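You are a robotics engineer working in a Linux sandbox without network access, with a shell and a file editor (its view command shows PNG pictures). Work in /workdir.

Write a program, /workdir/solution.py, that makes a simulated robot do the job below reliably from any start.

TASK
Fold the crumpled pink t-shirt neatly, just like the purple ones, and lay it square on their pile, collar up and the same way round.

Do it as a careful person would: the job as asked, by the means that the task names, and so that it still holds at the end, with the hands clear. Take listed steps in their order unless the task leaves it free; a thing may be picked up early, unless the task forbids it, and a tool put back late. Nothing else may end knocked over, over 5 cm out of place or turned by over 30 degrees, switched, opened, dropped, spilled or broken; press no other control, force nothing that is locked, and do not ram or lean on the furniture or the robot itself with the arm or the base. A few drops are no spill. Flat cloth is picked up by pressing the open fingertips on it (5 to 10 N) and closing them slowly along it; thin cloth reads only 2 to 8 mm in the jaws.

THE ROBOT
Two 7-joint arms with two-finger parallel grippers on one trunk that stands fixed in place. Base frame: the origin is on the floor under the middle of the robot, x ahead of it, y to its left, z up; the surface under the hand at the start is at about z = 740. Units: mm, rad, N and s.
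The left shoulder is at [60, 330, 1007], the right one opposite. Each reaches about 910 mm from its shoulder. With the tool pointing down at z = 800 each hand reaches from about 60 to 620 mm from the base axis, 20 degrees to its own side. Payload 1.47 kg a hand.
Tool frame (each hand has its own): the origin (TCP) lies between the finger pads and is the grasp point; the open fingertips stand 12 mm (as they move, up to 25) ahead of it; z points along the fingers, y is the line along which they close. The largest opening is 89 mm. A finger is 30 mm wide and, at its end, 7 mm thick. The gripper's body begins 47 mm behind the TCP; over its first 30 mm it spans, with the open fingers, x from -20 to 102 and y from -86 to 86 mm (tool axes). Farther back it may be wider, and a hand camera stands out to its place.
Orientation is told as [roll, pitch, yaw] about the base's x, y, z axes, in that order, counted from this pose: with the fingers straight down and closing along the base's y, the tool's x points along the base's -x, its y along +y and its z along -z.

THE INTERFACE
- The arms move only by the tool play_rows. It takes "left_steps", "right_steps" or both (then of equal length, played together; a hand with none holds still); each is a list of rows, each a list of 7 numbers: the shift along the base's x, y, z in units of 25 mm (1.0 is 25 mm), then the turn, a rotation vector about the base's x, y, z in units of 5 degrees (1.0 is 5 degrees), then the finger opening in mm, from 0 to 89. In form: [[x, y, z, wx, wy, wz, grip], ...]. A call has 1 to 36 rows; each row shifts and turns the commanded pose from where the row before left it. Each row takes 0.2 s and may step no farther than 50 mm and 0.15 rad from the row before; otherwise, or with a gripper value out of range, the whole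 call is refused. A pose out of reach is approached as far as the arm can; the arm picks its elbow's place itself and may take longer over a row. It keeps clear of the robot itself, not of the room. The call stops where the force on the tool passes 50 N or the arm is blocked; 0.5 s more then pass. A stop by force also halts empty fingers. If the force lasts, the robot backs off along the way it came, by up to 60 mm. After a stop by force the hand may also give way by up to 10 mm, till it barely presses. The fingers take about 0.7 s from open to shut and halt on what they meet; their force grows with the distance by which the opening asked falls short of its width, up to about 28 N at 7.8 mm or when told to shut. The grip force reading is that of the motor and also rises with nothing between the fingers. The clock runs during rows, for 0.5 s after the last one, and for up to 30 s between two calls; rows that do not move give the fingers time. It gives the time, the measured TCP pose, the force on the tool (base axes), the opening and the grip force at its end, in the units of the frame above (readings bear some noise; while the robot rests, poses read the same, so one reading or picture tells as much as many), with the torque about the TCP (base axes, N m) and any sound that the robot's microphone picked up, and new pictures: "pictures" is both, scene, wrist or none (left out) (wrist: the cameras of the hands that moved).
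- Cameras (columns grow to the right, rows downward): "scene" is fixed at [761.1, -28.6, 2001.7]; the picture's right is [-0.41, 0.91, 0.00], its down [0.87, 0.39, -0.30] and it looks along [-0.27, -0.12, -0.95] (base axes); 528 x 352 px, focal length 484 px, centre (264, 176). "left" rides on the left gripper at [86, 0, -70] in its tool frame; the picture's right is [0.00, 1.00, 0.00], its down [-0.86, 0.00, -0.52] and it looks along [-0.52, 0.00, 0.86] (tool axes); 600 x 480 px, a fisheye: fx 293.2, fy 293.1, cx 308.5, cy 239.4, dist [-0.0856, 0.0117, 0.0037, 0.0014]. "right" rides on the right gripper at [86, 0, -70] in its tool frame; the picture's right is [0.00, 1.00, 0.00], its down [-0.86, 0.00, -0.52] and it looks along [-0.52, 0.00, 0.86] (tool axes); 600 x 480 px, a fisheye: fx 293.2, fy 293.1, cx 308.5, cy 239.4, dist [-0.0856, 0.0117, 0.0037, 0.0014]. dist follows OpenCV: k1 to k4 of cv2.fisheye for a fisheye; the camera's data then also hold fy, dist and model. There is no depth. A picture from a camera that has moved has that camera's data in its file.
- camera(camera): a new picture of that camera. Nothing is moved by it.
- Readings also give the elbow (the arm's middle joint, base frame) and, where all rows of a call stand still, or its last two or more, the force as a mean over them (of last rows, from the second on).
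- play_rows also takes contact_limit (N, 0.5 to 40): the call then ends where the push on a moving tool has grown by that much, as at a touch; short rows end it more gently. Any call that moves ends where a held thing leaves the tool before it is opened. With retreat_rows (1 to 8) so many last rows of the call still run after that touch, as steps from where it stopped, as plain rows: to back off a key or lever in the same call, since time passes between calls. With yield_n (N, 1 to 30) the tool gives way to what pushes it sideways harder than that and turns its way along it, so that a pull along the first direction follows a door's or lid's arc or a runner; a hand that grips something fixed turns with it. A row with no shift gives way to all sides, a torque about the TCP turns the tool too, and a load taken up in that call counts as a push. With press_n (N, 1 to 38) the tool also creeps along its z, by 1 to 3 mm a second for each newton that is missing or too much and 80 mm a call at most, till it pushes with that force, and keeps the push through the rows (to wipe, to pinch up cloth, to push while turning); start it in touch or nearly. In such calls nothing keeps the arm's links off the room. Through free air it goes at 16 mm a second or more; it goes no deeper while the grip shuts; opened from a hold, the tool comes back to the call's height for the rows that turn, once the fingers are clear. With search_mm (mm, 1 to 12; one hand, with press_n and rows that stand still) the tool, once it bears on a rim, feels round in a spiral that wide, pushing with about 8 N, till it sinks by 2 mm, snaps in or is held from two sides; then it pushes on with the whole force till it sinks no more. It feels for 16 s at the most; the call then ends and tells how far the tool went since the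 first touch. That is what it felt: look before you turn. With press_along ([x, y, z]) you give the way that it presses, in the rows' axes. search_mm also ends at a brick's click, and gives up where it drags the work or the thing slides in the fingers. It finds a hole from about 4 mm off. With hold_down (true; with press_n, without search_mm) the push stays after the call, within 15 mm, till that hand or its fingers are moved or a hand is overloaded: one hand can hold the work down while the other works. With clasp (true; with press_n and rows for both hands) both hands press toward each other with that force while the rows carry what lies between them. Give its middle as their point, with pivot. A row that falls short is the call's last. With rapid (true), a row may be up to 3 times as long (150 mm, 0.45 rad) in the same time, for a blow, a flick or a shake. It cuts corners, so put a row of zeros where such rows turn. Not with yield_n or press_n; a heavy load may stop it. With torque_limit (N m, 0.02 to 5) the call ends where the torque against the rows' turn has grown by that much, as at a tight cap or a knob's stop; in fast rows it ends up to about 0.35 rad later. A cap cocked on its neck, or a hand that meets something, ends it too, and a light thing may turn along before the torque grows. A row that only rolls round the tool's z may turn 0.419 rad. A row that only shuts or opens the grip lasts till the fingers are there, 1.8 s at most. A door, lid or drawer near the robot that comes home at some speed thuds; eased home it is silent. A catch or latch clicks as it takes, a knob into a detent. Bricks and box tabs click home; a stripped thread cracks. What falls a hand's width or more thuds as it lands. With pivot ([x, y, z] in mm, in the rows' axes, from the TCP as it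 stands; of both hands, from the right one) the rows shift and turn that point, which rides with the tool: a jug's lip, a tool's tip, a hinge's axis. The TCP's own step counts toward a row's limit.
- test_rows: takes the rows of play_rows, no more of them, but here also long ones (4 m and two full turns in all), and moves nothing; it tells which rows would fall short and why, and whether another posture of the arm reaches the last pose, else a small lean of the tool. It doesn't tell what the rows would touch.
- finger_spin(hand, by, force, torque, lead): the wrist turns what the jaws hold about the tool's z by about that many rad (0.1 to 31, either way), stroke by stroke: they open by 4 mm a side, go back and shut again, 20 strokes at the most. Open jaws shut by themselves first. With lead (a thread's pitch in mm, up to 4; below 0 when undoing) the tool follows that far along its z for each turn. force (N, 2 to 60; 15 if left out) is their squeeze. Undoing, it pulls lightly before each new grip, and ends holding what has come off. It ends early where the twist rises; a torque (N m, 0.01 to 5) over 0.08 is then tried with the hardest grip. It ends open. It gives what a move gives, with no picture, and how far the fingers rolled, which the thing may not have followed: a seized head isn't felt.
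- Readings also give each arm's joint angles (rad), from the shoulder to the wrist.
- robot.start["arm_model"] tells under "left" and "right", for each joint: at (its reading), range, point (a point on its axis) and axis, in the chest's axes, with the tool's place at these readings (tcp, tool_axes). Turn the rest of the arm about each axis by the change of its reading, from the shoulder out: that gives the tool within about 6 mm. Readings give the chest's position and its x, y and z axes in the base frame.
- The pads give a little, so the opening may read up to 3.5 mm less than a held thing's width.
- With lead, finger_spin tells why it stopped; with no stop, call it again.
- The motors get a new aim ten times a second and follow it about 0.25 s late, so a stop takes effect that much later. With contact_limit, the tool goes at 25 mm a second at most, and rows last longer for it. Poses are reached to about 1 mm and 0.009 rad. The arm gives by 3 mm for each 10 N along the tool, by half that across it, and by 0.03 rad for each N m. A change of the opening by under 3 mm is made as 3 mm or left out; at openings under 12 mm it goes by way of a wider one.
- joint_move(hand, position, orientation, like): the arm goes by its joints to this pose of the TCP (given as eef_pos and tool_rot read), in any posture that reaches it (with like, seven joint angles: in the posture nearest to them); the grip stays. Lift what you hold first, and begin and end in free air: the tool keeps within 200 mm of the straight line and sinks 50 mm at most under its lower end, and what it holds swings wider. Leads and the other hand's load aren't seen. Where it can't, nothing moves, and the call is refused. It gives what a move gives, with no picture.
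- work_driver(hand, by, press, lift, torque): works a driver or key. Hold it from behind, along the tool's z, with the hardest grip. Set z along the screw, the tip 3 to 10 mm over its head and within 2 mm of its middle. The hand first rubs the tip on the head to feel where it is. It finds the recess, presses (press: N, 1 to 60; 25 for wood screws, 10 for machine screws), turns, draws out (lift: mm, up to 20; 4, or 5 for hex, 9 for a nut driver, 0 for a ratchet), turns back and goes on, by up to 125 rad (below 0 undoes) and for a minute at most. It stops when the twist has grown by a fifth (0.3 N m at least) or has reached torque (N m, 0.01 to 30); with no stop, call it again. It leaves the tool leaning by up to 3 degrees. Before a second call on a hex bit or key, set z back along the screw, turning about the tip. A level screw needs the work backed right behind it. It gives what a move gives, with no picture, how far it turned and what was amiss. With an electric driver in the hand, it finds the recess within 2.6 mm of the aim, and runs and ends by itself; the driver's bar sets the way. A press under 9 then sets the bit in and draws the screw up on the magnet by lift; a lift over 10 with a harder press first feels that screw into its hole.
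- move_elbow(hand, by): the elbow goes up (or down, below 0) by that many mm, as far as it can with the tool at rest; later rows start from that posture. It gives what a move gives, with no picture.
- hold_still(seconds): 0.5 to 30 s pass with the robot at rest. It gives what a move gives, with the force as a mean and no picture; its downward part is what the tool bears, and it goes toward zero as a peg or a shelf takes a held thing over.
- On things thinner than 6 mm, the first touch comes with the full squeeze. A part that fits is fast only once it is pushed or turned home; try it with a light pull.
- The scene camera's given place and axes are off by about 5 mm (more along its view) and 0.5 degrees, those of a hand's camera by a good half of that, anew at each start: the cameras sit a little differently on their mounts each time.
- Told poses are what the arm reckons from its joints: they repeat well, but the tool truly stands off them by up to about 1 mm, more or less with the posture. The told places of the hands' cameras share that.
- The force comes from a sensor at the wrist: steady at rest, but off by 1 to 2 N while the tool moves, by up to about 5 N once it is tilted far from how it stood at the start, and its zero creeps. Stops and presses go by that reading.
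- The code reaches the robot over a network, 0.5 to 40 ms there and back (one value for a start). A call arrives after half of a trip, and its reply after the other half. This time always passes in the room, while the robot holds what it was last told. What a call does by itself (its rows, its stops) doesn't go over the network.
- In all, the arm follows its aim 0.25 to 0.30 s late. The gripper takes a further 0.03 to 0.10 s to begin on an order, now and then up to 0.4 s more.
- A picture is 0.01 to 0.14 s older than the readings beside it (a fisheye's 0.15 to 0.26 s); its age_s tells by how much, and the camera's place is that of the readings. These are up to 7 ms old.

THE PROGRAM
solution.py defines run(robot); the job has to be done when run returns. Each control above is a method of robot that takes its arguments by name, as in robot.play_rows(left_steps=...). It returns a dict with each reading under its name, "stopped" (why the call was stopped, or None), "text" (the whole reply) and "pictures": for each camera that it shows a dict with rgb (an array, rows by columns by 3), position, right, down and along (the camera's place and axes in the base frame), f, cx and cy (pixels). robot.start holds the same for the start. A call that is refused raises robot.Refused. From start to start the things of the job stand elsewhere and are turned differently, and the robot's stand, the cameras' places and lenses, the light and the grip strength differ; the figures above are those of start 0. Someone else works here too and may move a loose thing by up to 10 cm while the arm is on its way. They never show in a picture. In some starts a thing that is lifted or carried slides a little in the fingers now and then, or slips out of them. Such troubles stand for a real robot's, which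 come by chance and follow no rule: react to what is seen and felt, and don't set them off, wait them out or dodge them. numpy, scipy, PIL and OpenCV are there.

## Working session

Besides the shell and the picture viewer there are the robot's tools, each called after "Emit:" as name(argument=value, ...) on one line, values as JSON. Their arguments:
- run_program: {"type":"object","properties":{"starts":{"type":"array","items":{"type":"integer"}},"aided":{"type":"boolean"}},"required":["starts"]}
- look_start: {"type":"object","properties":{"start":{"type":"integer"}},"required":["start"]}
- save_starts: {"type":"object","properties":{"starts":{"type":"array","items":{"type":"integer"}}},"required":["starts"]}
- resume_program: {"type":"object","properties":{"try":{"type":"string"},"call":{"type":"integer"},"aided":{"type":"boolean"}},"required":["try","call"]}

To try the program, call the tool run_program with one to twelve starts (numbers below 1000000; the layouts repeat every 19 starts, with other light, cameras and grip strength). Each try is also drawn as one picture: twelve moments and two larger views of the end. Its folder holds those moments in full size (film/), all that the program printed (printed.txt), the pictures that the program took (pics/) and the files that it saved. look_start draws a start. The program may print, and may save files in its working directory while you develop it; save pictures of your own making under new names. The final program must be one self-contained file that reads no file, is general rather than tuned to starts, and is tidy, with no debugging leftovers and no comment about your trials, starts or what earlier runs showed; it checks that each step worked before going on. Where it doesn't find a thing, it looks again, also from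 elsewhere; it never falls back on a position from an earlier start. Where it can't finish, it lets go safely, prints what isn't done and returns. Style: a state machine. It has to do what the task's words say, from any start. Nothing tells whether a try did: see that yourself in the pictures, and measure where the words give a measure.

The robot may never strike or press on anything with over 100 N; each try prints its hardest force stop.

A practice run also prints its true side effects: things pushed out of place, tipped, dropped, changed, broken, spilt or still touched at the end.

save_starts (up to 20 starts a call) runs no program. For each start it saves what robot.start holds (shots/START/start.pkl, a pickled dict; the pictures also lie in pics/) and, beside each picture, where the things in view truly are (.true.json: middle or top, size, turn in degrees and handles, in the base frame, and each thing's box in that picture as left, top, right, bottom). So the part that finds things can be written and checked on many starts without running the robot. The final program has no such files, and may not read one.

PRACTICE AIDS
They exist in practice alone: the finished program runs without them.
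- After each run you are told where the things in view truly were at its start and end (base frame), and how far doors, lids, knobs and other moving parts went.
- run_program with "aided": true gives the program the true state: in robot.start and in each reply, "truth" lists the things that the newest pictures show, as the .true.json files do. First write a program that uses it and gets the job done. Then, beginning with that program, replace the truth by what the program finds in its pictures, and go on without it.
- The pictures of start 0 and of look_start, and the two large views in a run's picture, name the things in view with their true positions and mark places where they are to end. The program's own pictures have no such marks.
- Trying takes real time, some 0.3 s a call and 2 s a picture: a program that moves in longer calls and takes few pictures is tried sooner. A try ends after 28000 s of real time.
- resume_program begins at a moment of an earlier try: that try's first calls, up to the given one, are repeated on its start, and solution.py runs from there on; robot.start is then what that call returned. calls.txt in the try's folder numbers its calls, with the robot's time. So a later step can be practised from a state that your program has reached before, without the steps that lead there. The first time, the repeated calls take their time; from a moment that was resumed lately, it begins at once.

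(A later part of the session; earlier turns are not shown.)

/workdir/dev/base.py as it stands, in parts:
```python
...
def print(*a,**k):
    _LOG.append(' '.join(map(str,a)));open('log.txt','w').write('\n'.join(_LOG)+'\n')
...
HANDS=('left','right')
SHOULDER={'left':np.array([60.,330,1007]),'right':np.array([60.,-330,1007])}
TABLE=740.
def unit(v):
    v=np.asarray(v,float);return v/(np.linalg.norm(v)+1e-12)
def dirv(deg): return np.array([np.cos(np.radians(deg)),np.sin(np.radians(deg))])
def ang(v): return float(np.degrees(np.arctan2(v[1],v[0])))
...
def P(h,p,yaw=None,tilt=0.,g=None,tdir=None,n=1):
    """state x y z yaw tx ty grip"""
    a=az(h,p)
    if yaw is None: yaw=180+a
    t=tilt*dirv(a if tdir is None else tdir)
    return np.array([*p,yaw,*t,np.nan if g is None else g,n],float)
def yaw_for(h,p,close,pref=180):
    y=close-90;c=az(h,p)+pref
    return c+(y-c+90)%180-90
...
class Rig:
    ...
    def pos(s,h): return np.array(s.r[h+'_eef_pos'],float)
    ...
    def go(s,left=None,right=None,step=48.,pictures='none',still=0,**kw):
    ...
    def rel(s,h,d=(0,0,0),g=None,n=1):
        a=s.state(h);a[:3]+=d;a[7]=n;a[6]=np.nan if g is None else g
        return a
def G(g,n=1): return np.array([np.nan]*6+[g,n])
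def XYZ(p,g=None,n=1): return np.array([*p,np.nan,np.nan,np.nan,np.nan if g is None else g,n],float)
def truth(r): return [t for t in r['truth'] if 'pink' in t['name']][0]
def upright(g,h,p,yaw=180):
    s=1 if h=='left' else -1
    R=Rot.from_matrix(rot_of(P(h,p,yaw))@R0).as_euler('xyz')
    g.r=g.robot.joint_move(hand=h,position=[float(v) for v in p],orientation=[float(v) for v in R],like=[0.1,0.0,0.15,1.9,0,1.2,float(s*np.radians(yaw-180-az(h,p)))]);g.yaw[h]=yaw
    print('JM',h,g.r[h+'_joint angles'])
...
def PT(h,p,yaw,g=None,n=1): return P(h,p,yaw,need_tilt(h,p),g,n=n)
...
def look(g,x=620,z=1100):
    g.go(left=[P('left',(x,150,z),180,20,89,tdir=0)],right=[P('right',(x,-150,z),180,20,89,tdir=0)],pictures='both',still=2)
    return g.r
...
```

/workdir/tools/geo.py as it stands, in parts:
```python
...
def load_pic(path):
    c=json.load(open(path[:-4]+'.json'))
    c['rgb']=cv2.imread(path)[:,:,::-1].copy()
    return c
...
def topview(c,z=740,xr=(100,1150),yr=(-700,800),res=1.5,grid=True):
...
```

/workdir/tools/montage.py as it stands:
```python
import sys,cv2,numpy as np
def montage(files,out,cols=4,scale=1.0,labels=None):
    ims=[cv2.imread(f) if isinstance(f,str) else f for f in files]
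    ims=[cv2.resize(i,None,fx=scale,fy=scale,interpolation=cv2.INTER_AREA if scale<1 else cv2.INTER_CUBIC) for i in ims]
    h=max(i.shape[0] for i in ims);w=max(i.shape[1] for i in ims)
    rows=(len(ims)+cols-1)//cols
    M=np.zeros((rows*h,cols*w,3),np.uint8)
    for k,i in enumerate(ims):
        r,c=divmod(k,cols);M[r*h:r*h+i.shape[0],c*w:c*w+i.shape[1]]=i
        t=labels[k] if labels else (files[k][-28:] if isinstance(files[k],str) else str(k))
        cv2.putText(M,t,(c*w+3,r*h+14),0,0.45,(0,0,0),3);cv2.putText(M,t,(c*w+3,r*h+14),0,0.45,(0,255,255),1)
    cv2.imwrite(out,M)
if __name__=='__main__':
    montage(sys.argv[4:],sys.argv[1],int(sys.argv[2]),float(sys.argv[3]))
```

View /workdir/view/m.png

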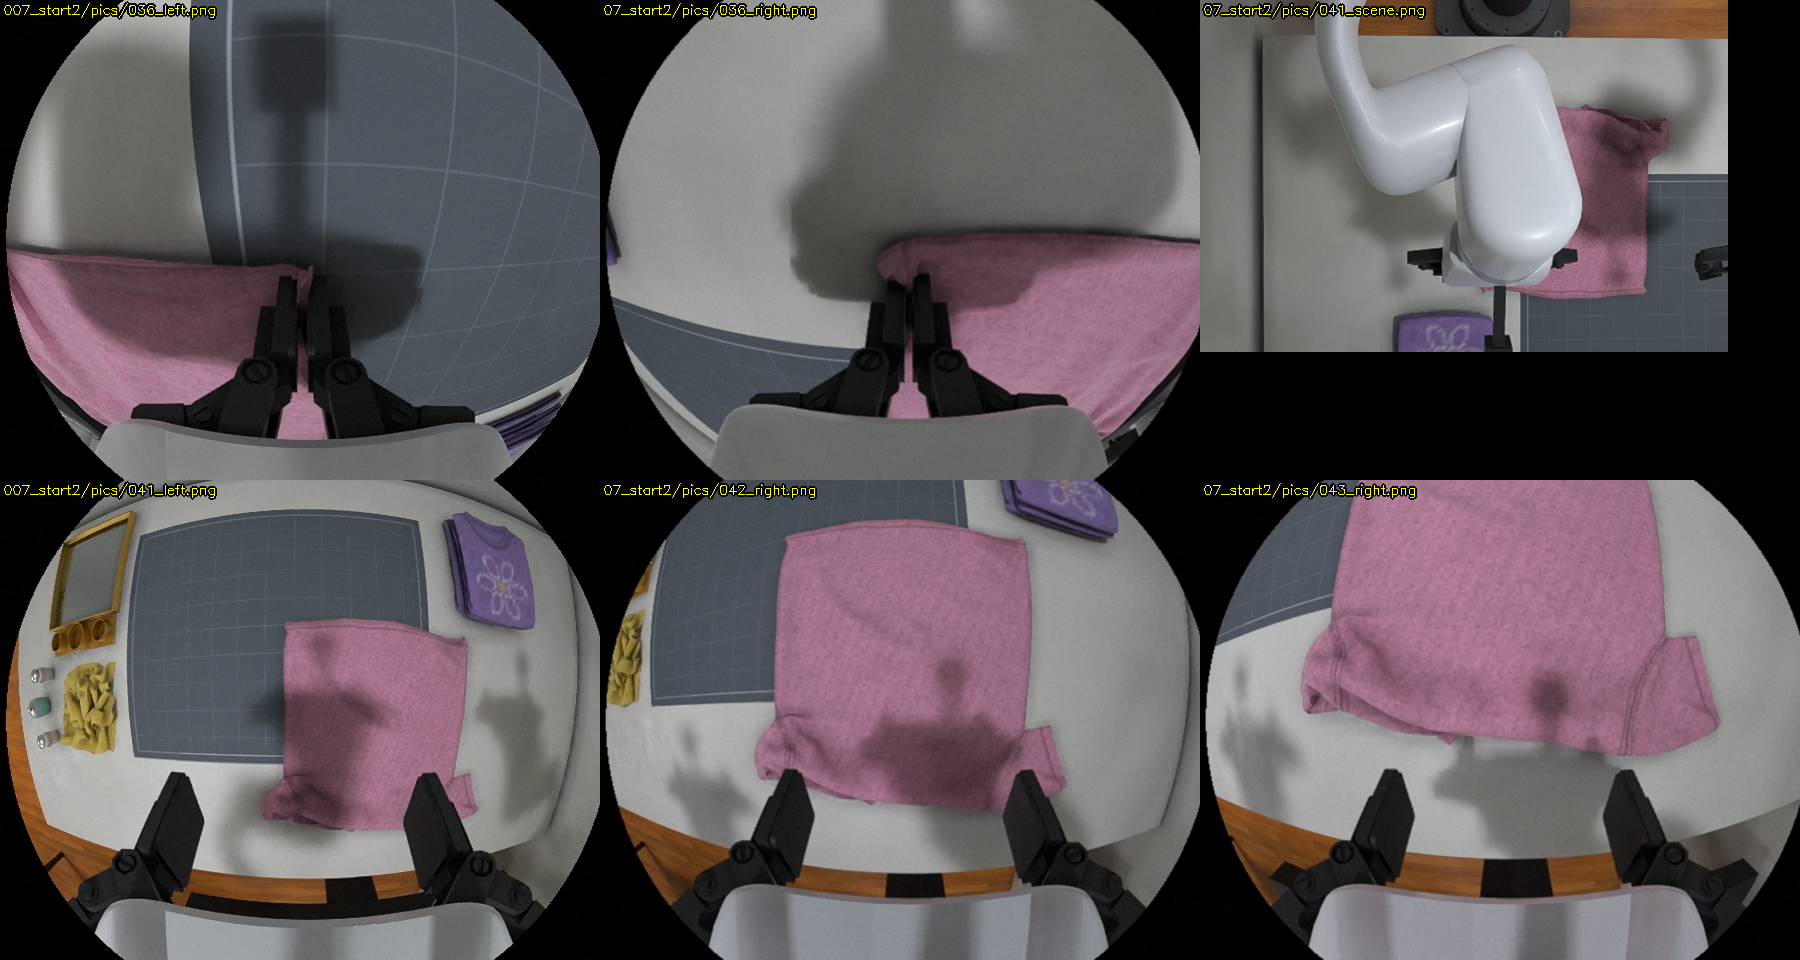

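```bash
cd /workdir; cat >> dev/base.py <<'E'
ZS=[765,900,1030,1200,1300]
TILTS=[0,15,30,45,60,75]
REACH=np.array([[720,780,830,860,870,871],[710,770,830,870,890,891],[660,740,800,860,890,900],[550,640,720,790,850,880],[430,530,640,720,790,840]],float)-25
def need_tilt(h,p):
    r=np.linalg.norm(np.asarray(p[:2])-SHOULDER[h][:2])
    return float(np.interp(r,[np.interp(p[2],ZS,REACH[:,i]) for i in range(6)],TILTS))
def pinch2(g,spec,op=36,F=6,z=772,pictures='none'):
    g.go(**{h:[PT(h,(*xy,830),yaw,op),PT(h,(*xy,z),yaw)] for h,(xy,yaw) in spec.items()})
    g.go(**{h:[G(op,3),G(0)] for h in spec},press_n=F,pictures=pictures)
def release(g,hands=HANDS,op=30,d=(0,0,0)):
    g.go(**{h:[g.rel(h,(0,0,4),op,2),g.rel(h,(0,0,7),op,1),g.rel(h,np.array(d)+(0,0,110),op,3)] for h in hands})
def relay(g,end,ndir,L,extra=0):
    pl,pr=g.pos('left')[:2],g.pos('right')[:2];D=np.linalg.norm(pl-pr)+extra;a0=ang(pl-pr);m0=(pl+pr)/2
    n=dirv(ndir);a1=ang(np.array([-n[1],n[0]])*np.sign(n[0]));y0=dict(g.yaw);end=np.array(end,float)
    def at(m,z,a,k=1):
        return {h:PT(h,(*(m+s*D/2*dirv(a)),z),y0[h]+a-a0,n=k) for h,s in (('left',1),('right',-1))}
    top=end+n*(L+30);zt=TABLE+L+45
    W=[at(m0,800,a0)]+[at(m0+(top-m0)*u**2,800+(zt-800)*min(1,u*1.3),a0+(a1-a0)*u) for u in (0.25,0.5,0.75,1)]
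    g.go(**{h:[w[h] for w in W] for h in HANDS},pictures='both',still=2)
    W=[at(top+(end-top)*u,zt+(773-zt)*v,a1) for u,v in ((0.05,0.1),(0.3,0.35),(0.6,0.66),(0.9,0.95),(1,1))]
    g.go(**{h:[w[h] for w in W] for h in HANDS},step=40)
def fold(g,goals,k=0.75,lean=0,zend=778):
    W={h:[] for h in goals}
    for h,q in goals.items():
        p=g.pos(h);r=np.linalg.norm(q-p[:2])/2;u=unit(q-p[:2])
        for t in np.linspace(0,np.pi,10)[1:]:
            xy=p[:2]+u*r*(1-np.cos(t));z=p[2]+k*r*np.sin(t)+(zend-p[2])*t/np.pi
            W[h].append(PT(h,(*xy,z),g.yaw[h]))
    g.go(**W,pictures='wrist')
E
cat > dev/e6.py <<'E'
def geom(g):
    t=truth(look(g));oc=np.array(t['own_corners'],float)[:,:2];hem=oc[:2].mean(0)
    u=unit(np.array(t['neck'][:2])-hem);v=unit(oc[0]-oc[1]);v=unit(v-u*(v@u))
    H=oc[:2];S=oc[2:] if (oc[2]-oc[3])@v>0 else oc[:1:-1]
    return hem,u,v,H,S
def pair(pa,pb,ca,cb):
    if pa[1]<pb[1]: pa,pb,ca,cb=pb,pa,cb,ca
    return {'left':(pa,yaw_for('left',pa,ca,250)),'right':(pb,yaw_for('right',pb,cb,110))}
def run(robot):
    g=Rig(robot)
    a=np.array([803.,184])+(-6,-25);b=np.array([798.,-125])+(-6,25)
    g.go(right=[XYZ((600,-100,950))])
    pinch2(g,{'left':(a,270),'right':(b,90)})
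    relay(g,(450,-60),38,400)
    release(g)
    hem,u,v,H,S=geom(g)
    i=0 if v[0]<0 else 1;s=v if i==0 else -v
    pinch2(g,pair(H[i]+25*u-6*s,S[i]-22*u-12*s,ang(s),ang(s)),pictures='wrist')
    relay(g,(385,70),0,430)
    release(g)
    for side in (0,1):
        hem,u,v,H,S=geom(g)
        if side==0: mid=hem.copy();uu=u.copy()
        s=v if (v[0]>0)==(side==0) else -v;i=0 if s@v>0 else 1
        A=H[i]+25*u-6*s;B=S[i]-22*u-12*s
        pinch2(g,pair(A,B,ang(s),ang(s)),pictures='wrist')
        fold(g,{h:g.pos(h)[:2]-2*s*((g.pos(h)[:2]-mid)@s-92) for h in HANDS})
        release(g)
    look(g)
E
cat dev/base.py dev/e6.py > solution.py; python3 -c "import solution"; tail -1 runs/007_start2/calls.txt
```

```text
28 96.1 s play_rows
```

Emit:
resume_program(try="runs/007_start2", call=28, aided=true)

```text
start 2: the program ran to its end; ended at 174 s after 23 calls; force stops 0; side effects: none; picture: runs/008_start2/film.png
truly, at the start (base frame, mm): pink t-shirt middle [669.0, -165.0, 773.0], its own corners (two of the hem, then the upper outer ends) [[655.0, -212.0, 741.0], [655.0, -147.0, 741.0], [647.0, -80.0, 741.0], [711.0, -227.0, 741.0]], the middle of its top edge [664.0, -121.0, 779.0], 19% lying open
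truly, at the end (base frame, mm): pink t-shirt middle [586.0, 51.0, 747.0], its own corners (two of the hem, then the upper outer ends) [[395.0, -93.0, 762.0], [578.0, -128.0, 745.0], [829.0, 83.0, 744.0], [617.0, 103.0, 756.0]], the middle of its top edge [622.0, 245.0, 742.0], 65% lying open; folded purple t-shirt middle [941.0, -194.0, 792.0], turned -90.0 degrees
```

```bash
cd /workdir; d=$(ls -d runs/* | tail -1); echo $d; ls $d/pics | grep -v json | tr '\n' ' '; cat $d/log.txt | sed -e 's/ e\[[^]]*\]//g'
```

```text
runs/008_start2
047_right.png 052_left.png 052_right.png 052_scene.png 056_left.png 056_right.png 056_scene.png 058_left.png 058_right.png 059_left.png 059_right.png 059_scene.png 062_left.png 062_right.png 062_scene.png 064_left.png 064_right.png 066_left.png 066_right.png 068_left.png 068_right.png 068_scene.png 070_left.png 070_right.png 071_left.png 071_right.png 074_left.png 074_right.png 074_scene.png #1 t=97.7 rows=5 dt=1.6 real=2  R [600, -99, 950, 180, 20, 0] z949.5 F[0.1, 0.5, -0.5] w88.8
#2 t=101.1 rows=14 dt=3.4 real=12  L [797, 159, 772, 270, 15, -4] z772.4 F[-0.1, 0.3, 0.3] w36.0 R [793, -100, 774, 90, 18, 6] z774.3 F[-1.0, -0.2, 4.3] w35.7
#3 t=103.7 rows=4 dt=2.6 real=31  L [800, 158, 768, 270, 16, -4] z768.3 F[-0.9, 0.2, 5.9] w2.1 R [795, -100, 770, 90, 18, 5] z769.8 F[-1.5, -0.3, 5.3] w2.4
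#4 t=106.9 rows=15 dt=3.2 real=43  L [720, 274, 1176, 304, 22, -2] z1176.0 F[0.1, 0.0, -0.2] w2.1 R [859, 56, 1175, 124, 67, 32] z1175.1 F[-1.5, 0.6, -1.6] w2.4
    ! right hand out of reach, approached as far as the arm can: row 12 (row 12: the arm is stretched; short by 4.0 mm and 0.0 rad)
    T [[717, 297, 1145], [891, 61, 1176], [908, 49, 814], [678, 301, 824]] neck [837.0, 155.0, 750.0] open 0.17 top 1179.0
#5 t=112.1 rows=19 dt=5.2 real=60  L [372, 42, 774, 309, 0, 0] z773.6 F[0.2, 0.6, 1.3] w2.1 R [530, -162, 773, 129, 0, 0] z772.7 F[-0.4, 0.3, 2.0] w2.4
#6 t=114.0 rows=6 dt=1.9 real=15  L [371, 42, 883, 309, 0, 0] z883.3 F[0.3, 0.3, 0.1] w30.0 R [530, -162, 883, 129, 0, 0] z882.9 F[0.2, 0.5, -0.1] w30.0
#7 t=119.1 rows=19 dt=5.1 real=15  L [621, 150, 1098, 180, 20, 0] z1098.4 F[0.2, 0.2, -0.2] w88.8 R [620, -150, 1101, 180, 20, 0] z1101.1 F[0.1, 0.3, -0.5] w88.5
    T [[366, 52, 759], [540, -149, 772], [808, 44, 756], [562, 289, 747]] neck [761.0, 154.0, 744.0] open 0.84 top 775.0
#8 t=121.8 rows=11 dt=2.7 real=9  L [551, 266, 773, 213, 0, 0] z772.8 F[0.1, 0.1, 0.2] w36.3 R [389, 61, 772, 213, 0, 0] z772.1 F[0.0, 0.2, 0.2] w36.0
#9 t=124.4 rows=4 dt=2.6 real=38  L [552, 266, 767, 213, 0, 0] z766.7 F[0.7, -0.4, 5.1] w3.3 R [391, 61, 769, 214, 0, 0] z768.6 F[1.1, 0.2, 4.9] w3.3
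    T [[362, 52, 767], [530, -142, 772], [804, 43, 756], [570, 278, 743]] neck [753.0, 153.0, 743.0] open 0.83 top 775.0
#10 t=129.2 rows=21 dt=4.8 real=56  L [844, 201, 1212, 251, 54, -9] z1211.7 F[0.3, 0.1, 0.0] w3.3 R [843, -60, 1212, 251, 63, 22] z1211.6 F[-1.2, 0.6, -1.2] w3.3
    T [[842, -77, 1185], [927, -71, 923], [895, 74, 758], [867, 215, 1192]] neck [881.0, 228.0, 955.0] open 0.16 top 1217.0
#11 t=133.6 rows=19 dt=4.4 real=52  L [385, 200, 773, 251, 0, 0] z772.6 F[0.2, 0.2, -0.1] w2.7 R [385, -61, 773, 251, 0, 0] z773.3 F[0.1, 0.1, 0.6] w2.7
#12 t=135.3 rows=6 dt=1.7 real=14  L [385, 201, 884, 251, 0, 0] z883.7 F[0.2, 0.3, 0.2] w30.0 R [385, -61, 883, 251, 0, 0] z882.9 F[-0.1, 0.3, 0.1] w30.0
#13 t=138.3 rows=12 dt=3.0 real=8  L [620, 149, 1099, 180, 20, 0] z1098.9 F[0.2, 0.3, 0.1] w88.8 R [620, -150, 1100, 180, 20, 0] z1099.5 F[0.2, -0.1, -0.5] w88.8
    T [[360, -85, 743], [604, -132, 747], [831, 95, 747], [373, 222, 745]] neck [622.0, 251.0, 742.0] open 0.89 top 778.0
#14 t=142.3 rows=17 dt=4.0 real=10  L [813, 79, 774, 248, 25, -8] z773.8 F[-0.1, -0.2, 3.3] w35.1 R [607, -106, 773, 69, 0, 0] z772.6 F[0.0, 0.0, 0.7] w35.7
#15 t=148.4 rows=4 dt=6.1 real=71  L [820, 76, 765, 248, 25, -9] z765.2 F[-1.0, 0.6, 6.1] w0.0 R [608, -105, 771, 69, 1, 0] z771.0 F[-0.5, 0.3, 6.0] w6.9
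    T [[373, -93, 743], [599, -131, 743], [848, 92, 741], [382, 218, 745]] neck [633.0, 247.0, 742.0] open 0.89 top 764.0
#16 t=151.8 rows=14 dt=3.4 real=31  L [528, 190, 772, 249, -1, 0] z772.1 F[0.4, 0.2, 0.2] w0.0 R [562, -88, 774, 68, 0, 0] z774.4 F[0.3, -0.3, 1.0] w6.0
    T [[362, -85, 742], [574, -121, 746], [834, 76, 744], [382, 218, 745]] neck [633.0, 247.0, 742.0] open 0.85 top 766.0
#17 t=154.3 rows=6 dt=2.5 real=13  L [528, 190, 881, 249, -1, 0] z881.3 F[0.1, 0.3, 0.1] w30.0 R [563, -89, 884, 68, 0, 0] z883.9 F[0.2, 0.1, 0.1] w29.7
#18 t=159.0 rows=17 dt=4.7 real=8  L [619, 151, 1101, 180, 20, 0] z1101.3 F[0.2, 0.3, 0.1] w88.8 R [619, -150, 1100, 180, 20, 0] z1099.5 F[-0.2, 0.0, -0.6] w88.8
    T [[356, -80, 742], [578, -126, 745], [832, 74, 744], [382, 219, 745]] neck [633.0, 246.0, 742.0] open 0.86 top 772.0
#19 t=163.0 rows=17 dt=4.0 real=8  L [384, 195, 771, 244, 0, 0] z771.0 F[0.1, 0.4, 0.2] w36.0 R [371, -60, 772, 65, 0, 0] z771.6 F[-0.3, 0.1, 0.0] w36.3
#20 t=165.5 rows=4 dt=2.5 real=29  L [386, 194, 767, 244, 0, 0] z766.7 F[1.2, 0.0, 5.6] w3.3 R [373, -59, 769, 65, 0, 0] z768.7 F[0.6, -0.3, 7.3] w3.3
    T [[359, -73, 748], [578, -128, 745], [830, 80, 744], [395, 214, 742]] neck [623.0, 244.0, 742.0] open 0.86 top 772.0
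#21 t=168.0 rows=9 dt=2.5 real=26  L [609, 88, 774, 244, 0, 0] z774.2 F[-0.1, 0.1, 0.5] w3.3 R [420, -84, 775, 64, 0, 0] z774.7 F[0.1, 0.1, 0.4] w3.3
    T [[406, -97, 756], [578, -128, 745], [829, 83, 744], [618, 108, 751]] neck [622.0, 245.0, 742.0] open 0.65 top 772.0
#22 t=169.9 rows=6 dt=1.9 real=14  L [609, 88, 885, 244, 0, 0] z884.8 F[0.1, 0.1, 0.0] w30.3 R [420, -84, 884, 64, 0, 0] z884.4 F[0.0, -0.1, 0.2] w30.0
#23 t=173.9 rows=17 dt=4.0 real=7  L [619, 151, 1099, 180, 20, 0] z1099.0 F[0.4, 0.2, 0.1] w88.5 R [620, -150, 1100, 180, 20, 0] z1100.0 F[-0.1, 0.0, -0.7] w88.8
    T [[395, -93, 762], [578, -128, 745], [829, 83, 744], [617, 103, 756]] neck [622.0, 245.0, 742.0] open 0.65 top 772.0
```

```bash
cd /workdir; cat > tools/tv.py <<'E'
import sys; sys.path.insert(0,'/workdir/tools')
from geo import *; from montage import montage
d=sys.argv[1];ims=[];lab=[]
for n in sys.argv[2:]:
    c=load_pic(f'{d}/pics/{n}.png')
    ims.append(topview(c,z=744,xr=(250,920),yr=(-330,400),res=1.5));lab.append(n)
montage(ims,'/workdir/view/m.png',4,1,lab)
E
python3 tools/tv.py runs/008_start2 056_left 056_right 062_left 062_right 068_left 068_right 074_left 074_right
```

```text
(no output)
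```

View /workdir/view/m.png

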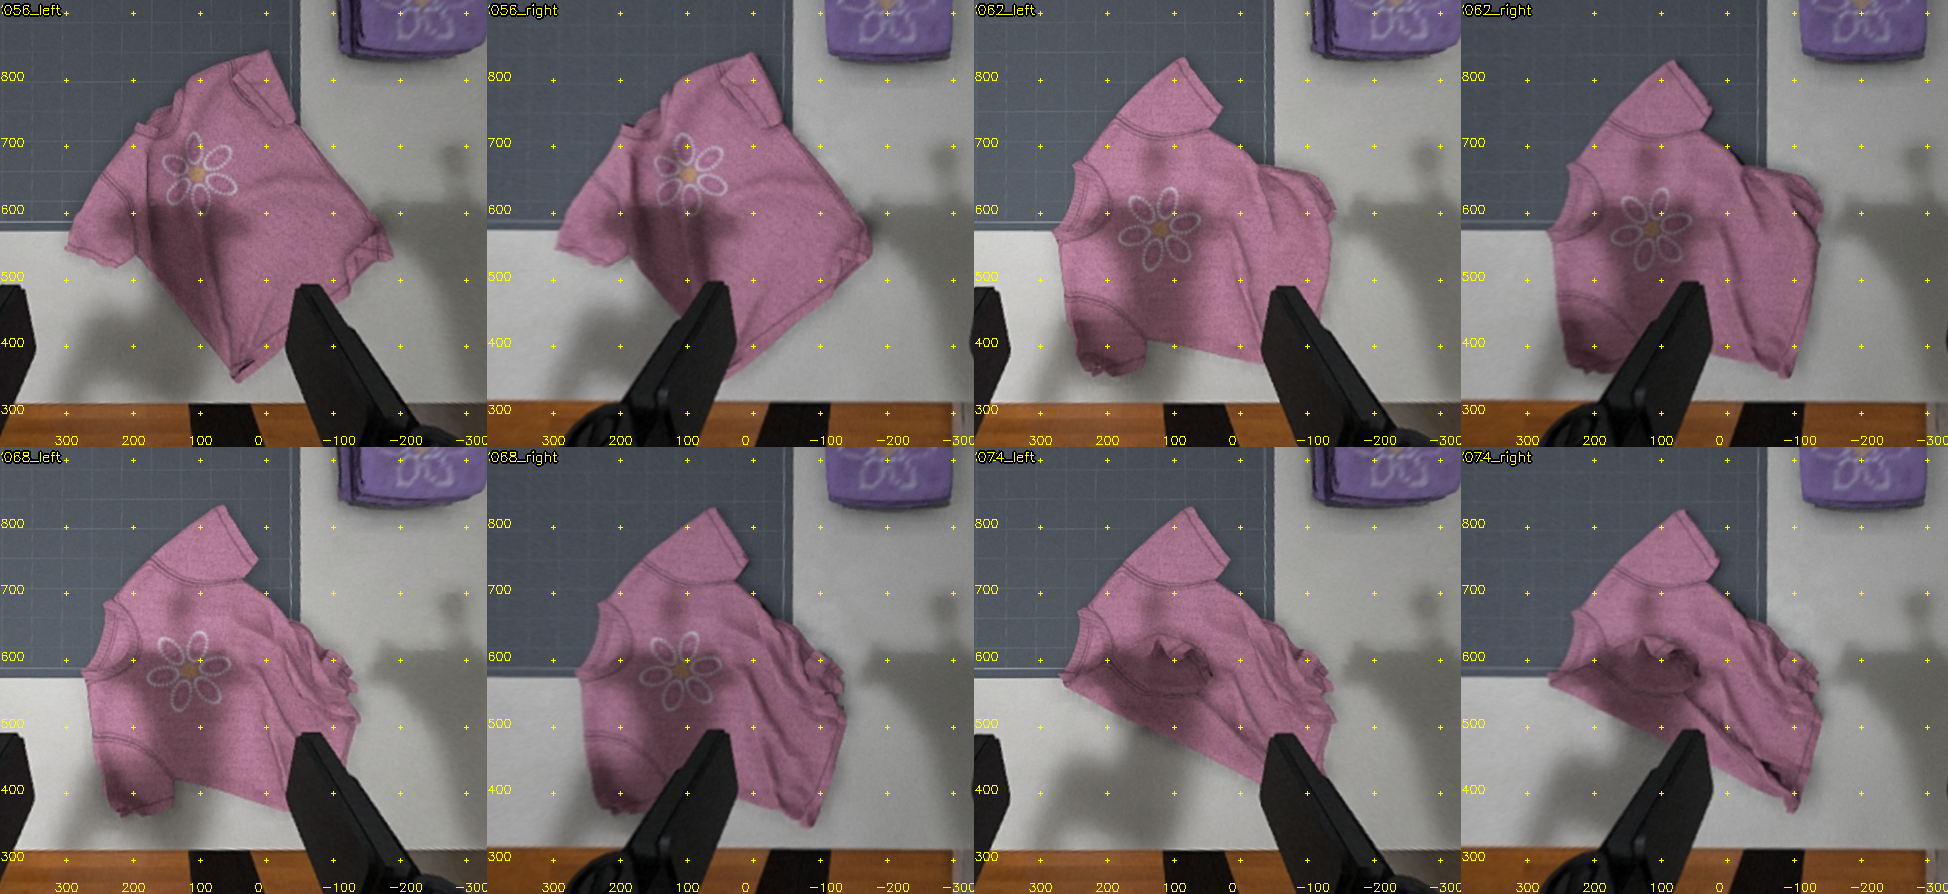

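```bash
cd /workdir; P=runs/008_start2/pics; python3 tools/montage.py view/m.png 3 1.0 $P/052_left.png $P/052_right.png $P/058_right.png $P/059_left.png $P/059_right.png $P/064_right.png; ls runs/008_start2/film
```

```text
00_63s.png
01_68s.png
02_82s.png
03_88s.png
04_101s.png
05_107s.png
06_119s.png
07_129s.png
08_148s.png
09_159s.png
10_174s.png
11_174s.png
```

View /workdir/view/m.png

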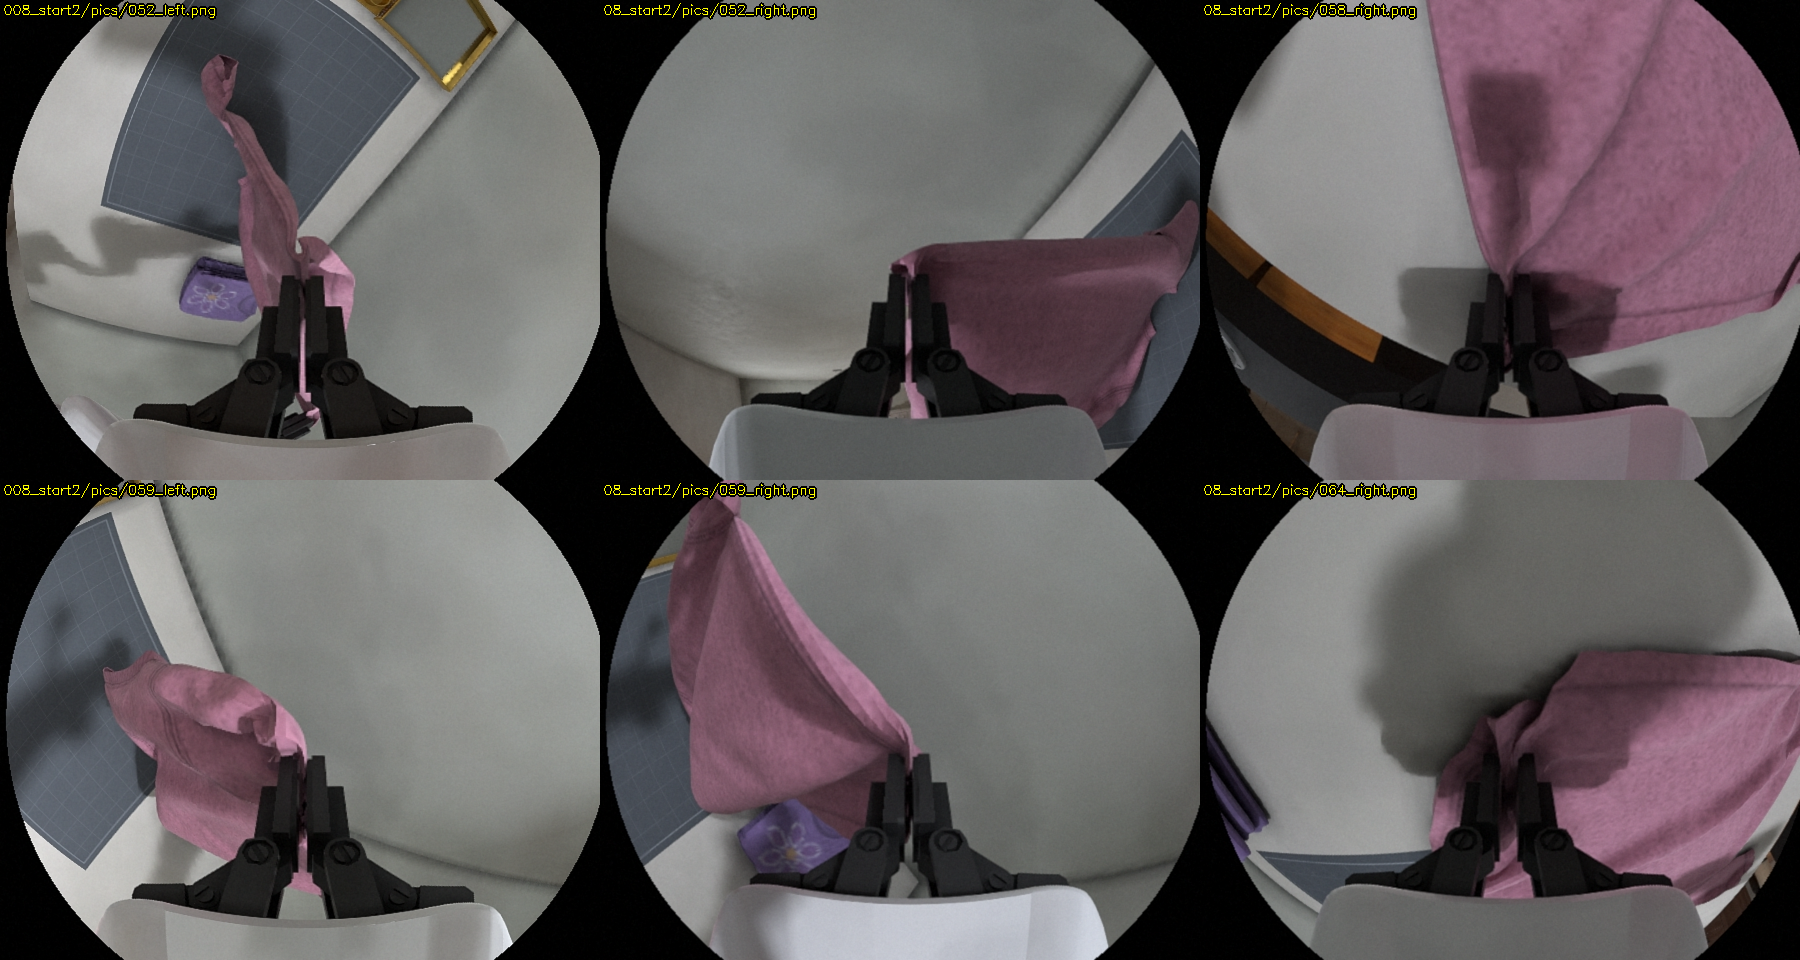

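```bash
cd /workdir; cat >> dev/base.py <<'E'
def stretch(g,T=1.5,step=14,nmax=6):
    for i in range(nmax):
        d=unit(g.pos('left')-g.pos('right'))
        t=(np.array(g.r['right_contact_force'])-np.array(g.r['left_contact_force']))@d/2
        print('  stretch D',round(np.linalg.norm(g.pos('left')-g.pos('right'))),'T',round(t,2))
        if t>T:break
        g.go(left=[g.rel('left',d*step/2)],right=[g.rel('right',-d*step/2)],still=2)
def relay(g,end,ndir,L,D0=None,T=1.5,relax=6):
    pl,pr=g.pos('left')[:2],g.pos('right')[:2];D=np.linalg.norm(pl-pr);a0=ang(pl-pr);m0=(pl+pr)/2
    n=dirv(ndir);a1=ang(np.array([-n[1],n[0]])*np.sign(n[0]));y0=dict(g.yaw);end=np.array(end,float)
    def at(m,z,a,D):
        return {h:PT(h,(*(m+s*D/2*dirv(a)),z),y0[h]+a-a0) for h,s in (('left',1),('right',-1))}
    top=end+n*(L+15);zt=TABLE+L+45;mid=np.array([min(top[0],500),top[1]])
    D1=D0 or D
    W=[at(m0,800,a0,D)]+[at(m0+(mid-m0)*u,800+(zt-800)*u,a0+(a1-a0)*u,D+(D1-D)*u) for u in (0.5,1)]
    g.go(**{h:[w[h] for w in W] for h in HANDS},still=2)
    stretch(g,T);D=np.linalg.norm(g.pos('left')-g.pos('right'))
    W=[at(top,zt,a1,D)]+[at(top+(end-top)*u,zt+(772-zt)*v,a1,D-relax*v**4) for u,v in ((0.02,0.08),(0.3,0.35),(0.6,0.66),(0.9,0.95),(1,1))]
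    g.go(**{h:[w[h] for w in W] for h in HANDS},step=40,pictures='both')
def look(g,x=650,z=1100):
    g.go(left=[P('left',(x,170,z),180,12,89,tdir=0)],right=[P('right',(x,-130,z),180,12,89,tdir=0)],pictures='both',still=2)
    return g.r
def geom(g):
    t=truth(look(g));oc=np.array(t['own_corners'],float)[:,:2];hem=oc[:2].mean(0)
    u=unit(np.array(t['neck'][:2])-hem);v=np.array([-u[1],u[0]]);v*=np.sign(v[1])
    H=oc[:2] if oc[0,1]>oc[1,1] else oc[1::-1];S=oc[2:] if oc[2,1]>oc[3,1] else oc[:1:-1]
    return hem,u,v,H,S,np.array(t['neck'][:2])
def pair(pa,pb,ca,cb,pl=200,pr=160):
    if pa[1]<pb[1]: pa,pb,ca,cb=pb,pa,cb,ca
    return {'left':(pa,yaw_for('left',pa,ca,pl)),'right':(pb,yaw_for('right',pb,cb,pr))}
E
cat > dev/e7.py <<'E'
def run(robot):
    g=Rig(robot)
    upright(g,'right',(520,-150,1000))
    hem,u,v,H,S,N=geom(g)
    dl=unit(v-u);dr=unit(-v-u)
    pinch2(g,pair(H[0]-20*dl,H[1]-20*dr,ang(dl)+90,ang(dr)+90),op=44,pictures='wrist')
    relay(g,(735,30),180,400)
    release(g)
    hem,u,v,H,S,N=geom(g)
    a=N-u*32+v*120;b=N-u*32-v*120
    pinch2(g,pair(a,b,ang(u*0.87+v*0.5),ang(u*0.87-v*0.5),230,130),op=40,pictures='wrist')
    relay(g,(380,30),0,375)
    release(g)
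    geom(g)
E
cat dev/base.py dev/e7.py > solution.py; python3 -c "import solution"
```

```text
(no output)
```

Emit:
resume_program(try="runs/005_start2", call=19, aided=true)

```text
start 2: the program ran to its end; ended at 111 s after 15 calls; force stops 0; side effects: none; picture: runs/009_start2/film.png
truly, at the start (base frame, mm): pink t-shirt middle [669.0, -165.0, 773.0], its own corners (two of the hem, then the upper outer ends) [[655.0, -212.0, 741.0], [655.0, -147.0, 741.0], [647.0, -80.0, 741.0], [711.0, -227.0, 741.0]], the middle of its top edge [664.0, -121.0, 779.0], 19% lying open
truly, at the end (base frame, mm): pink t-shirt middle [535.0, 26.0, 745.0], its own corners (two of the hem, then the upper outer ends) [[761.0, 169.0, 752.0], [749.0, -133.0, 742.0], [442.0, -170.0, 741.0], [464.0, 177.0, 749.0]], the middle of its top edge [338.0, 31.0, 742.0], 90% lying open; folded purple t-shirt middle [941.0, -194.0, 792.0], turned -90.0 degrees; folded purple t-shirt middle [947.0, -200.0, 771.0], turned -89.0 degrees
```

```bash
cd /workdir; d=$(ls -d runs/* | tail -1); echo $d; ls $d/pics | grep 'left.png' | tr '\n' ' '; cat $d/log.txt | sed -e 's/ e\[[^]]*\]//g' -e 's/ z[0-9.]* F\[[^]]*\]//g'
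```

```text
runs/009_start2
035_left.png 037_left.png 040_left.png 042_left.png 044_left.png 048_left.png 050_left.png JM right [0.077, 0.066, 0.307, 1.871, -0.024, 1.208, 0.393]
#1 t=70.3 rows=7 dt=1.9 real=6  L [650, 170, 1100, 180, 12, 0] w88.8 R [650, -130, 1099, 180, 12, 0] w88.8
    T [[616, 182, 752], [620, -125, 742], [307, -198, 711], [304, 197, 741]] neck [371.0, 29.0, 741.0] open 0.71 top 779.0
#2 t=72.6 rows=8 dt=2.3 real=8  L [602, 168, 772, 225, 0, 0] w44.4 R [605, -111, 771, 135, 0, 0] w43.5
#3 t=78.8 rows=4 dt=6.2 real=69  L [604, 166, 766, 225, 0, -1] w5.7 R [607, -110, 768, 135, 1, 0] w3.6
    T [[614, 179, 758], [625, -122, 744], [302, -201, 721], [309, 202, 744]] neck [373.0, 28.0, 742.0] open 0.67 top 779.0
#4 t=82.3 rows=15 dt=3.5 real=34  L [319, 170, 1180, 224, 0, 0] w5.1 R [318, -108, 1181, 134, 0, 0] w3.6
  stretch D 279 T 1.65
#5 t=86.8 rows=19 dt=4.5 real=38  L [734, 166, 772, 224, 0, 0] w5.1 R [735, -107, 772, 134, 4, 1] w3.6
    T [[746, 180, 763], [754, -118, 748], [451, -189, 741], [458, 182, 751]] neck [343.0, 29.0, 742.0] open 0.87 top 775.0
#6 t=89.3 rows=6 dt=2.5 real=12  L [735, 166, 881, 224, 0, 0] w30.3 R [736, -106, 881, 134, 4, 1] w29.7
#7 t=92.3 rows=8 dt=3.0 real=6  L [650, 170, 1101, 180, 12, 0] w88.8 R [650, -130, 1100, 180, 12, 0] w88.5
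    T [[751, 185, 754], [760, -111, 742], [451, -189, 741], [458, 182, 751]] neck [343.0, 29.0, 742.0] open 0.9 top 774.0
#8 t=95.2 rows=11 dt=2.9 real=7  L [372, 150, 772, 241, 0, 0] w39.9 R [377, -90, 772, 121, 0, 0] w39.9
#9 t=97.1 rows=4 dt=1.9 real=21  L [374, 149, 766, 241, 0, 0] w2.4 R [378, -89, 768, 121, 0, 0] w2.4
    T [[743, 185, 753], [750, -120, 742], [442, -189, 741], [445, 186, 752]] neck [337.0, 30.0, 752.0] open 0.89 top 771.0
#10 t=99.9 rows=11 dt=2.8 real=28  L [499, 150, 1156, 240, 0, 0] w2.4 R [499, -90, 1156, 120, -1, 0] w2.4
  stretch D 240 T 1.05
#11 t=101.0 rows=3 dt=1.1 real=8  L [498, 156, 1157, 240, 0, 0] w2.4 R [498, -96, 1156, 120, -1, 0] w2.4
  stretch D 252 T 2.95
#12 t=106.6 rows=25 dt=5.6 real=66  L [380, 155, 772, 240, 0, 0] w2.4 R [381, -94, 772, 120, 0, 0] w2.4
    T [[762, 168, 752], [749, -133, 742], [444, -170, 741], [465, 177, 749]] neck [345.0, 32.0, 760.0] open 0.89 top 768.0
#13 t=108.3 rows=6 dt=1.7 real=13  L [380, 154, 882, 240, 0, 0] w29.7 R [380, -95, 881, 120, 0, 0] w30.3
#14 t=110.8 rows=10 dt=2.5 real=7  L [650, 171, 1099, 180, 12, 0] w88.8 R [651, -130, 1100, 180, 12, 0] w88.5
    T [[761, 169, 752], [749, -133, 742], [442, -170, 741], [464, 177, 749]] neck [338.0, 31.0, 742.0] open 0.9 top 768.0
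```

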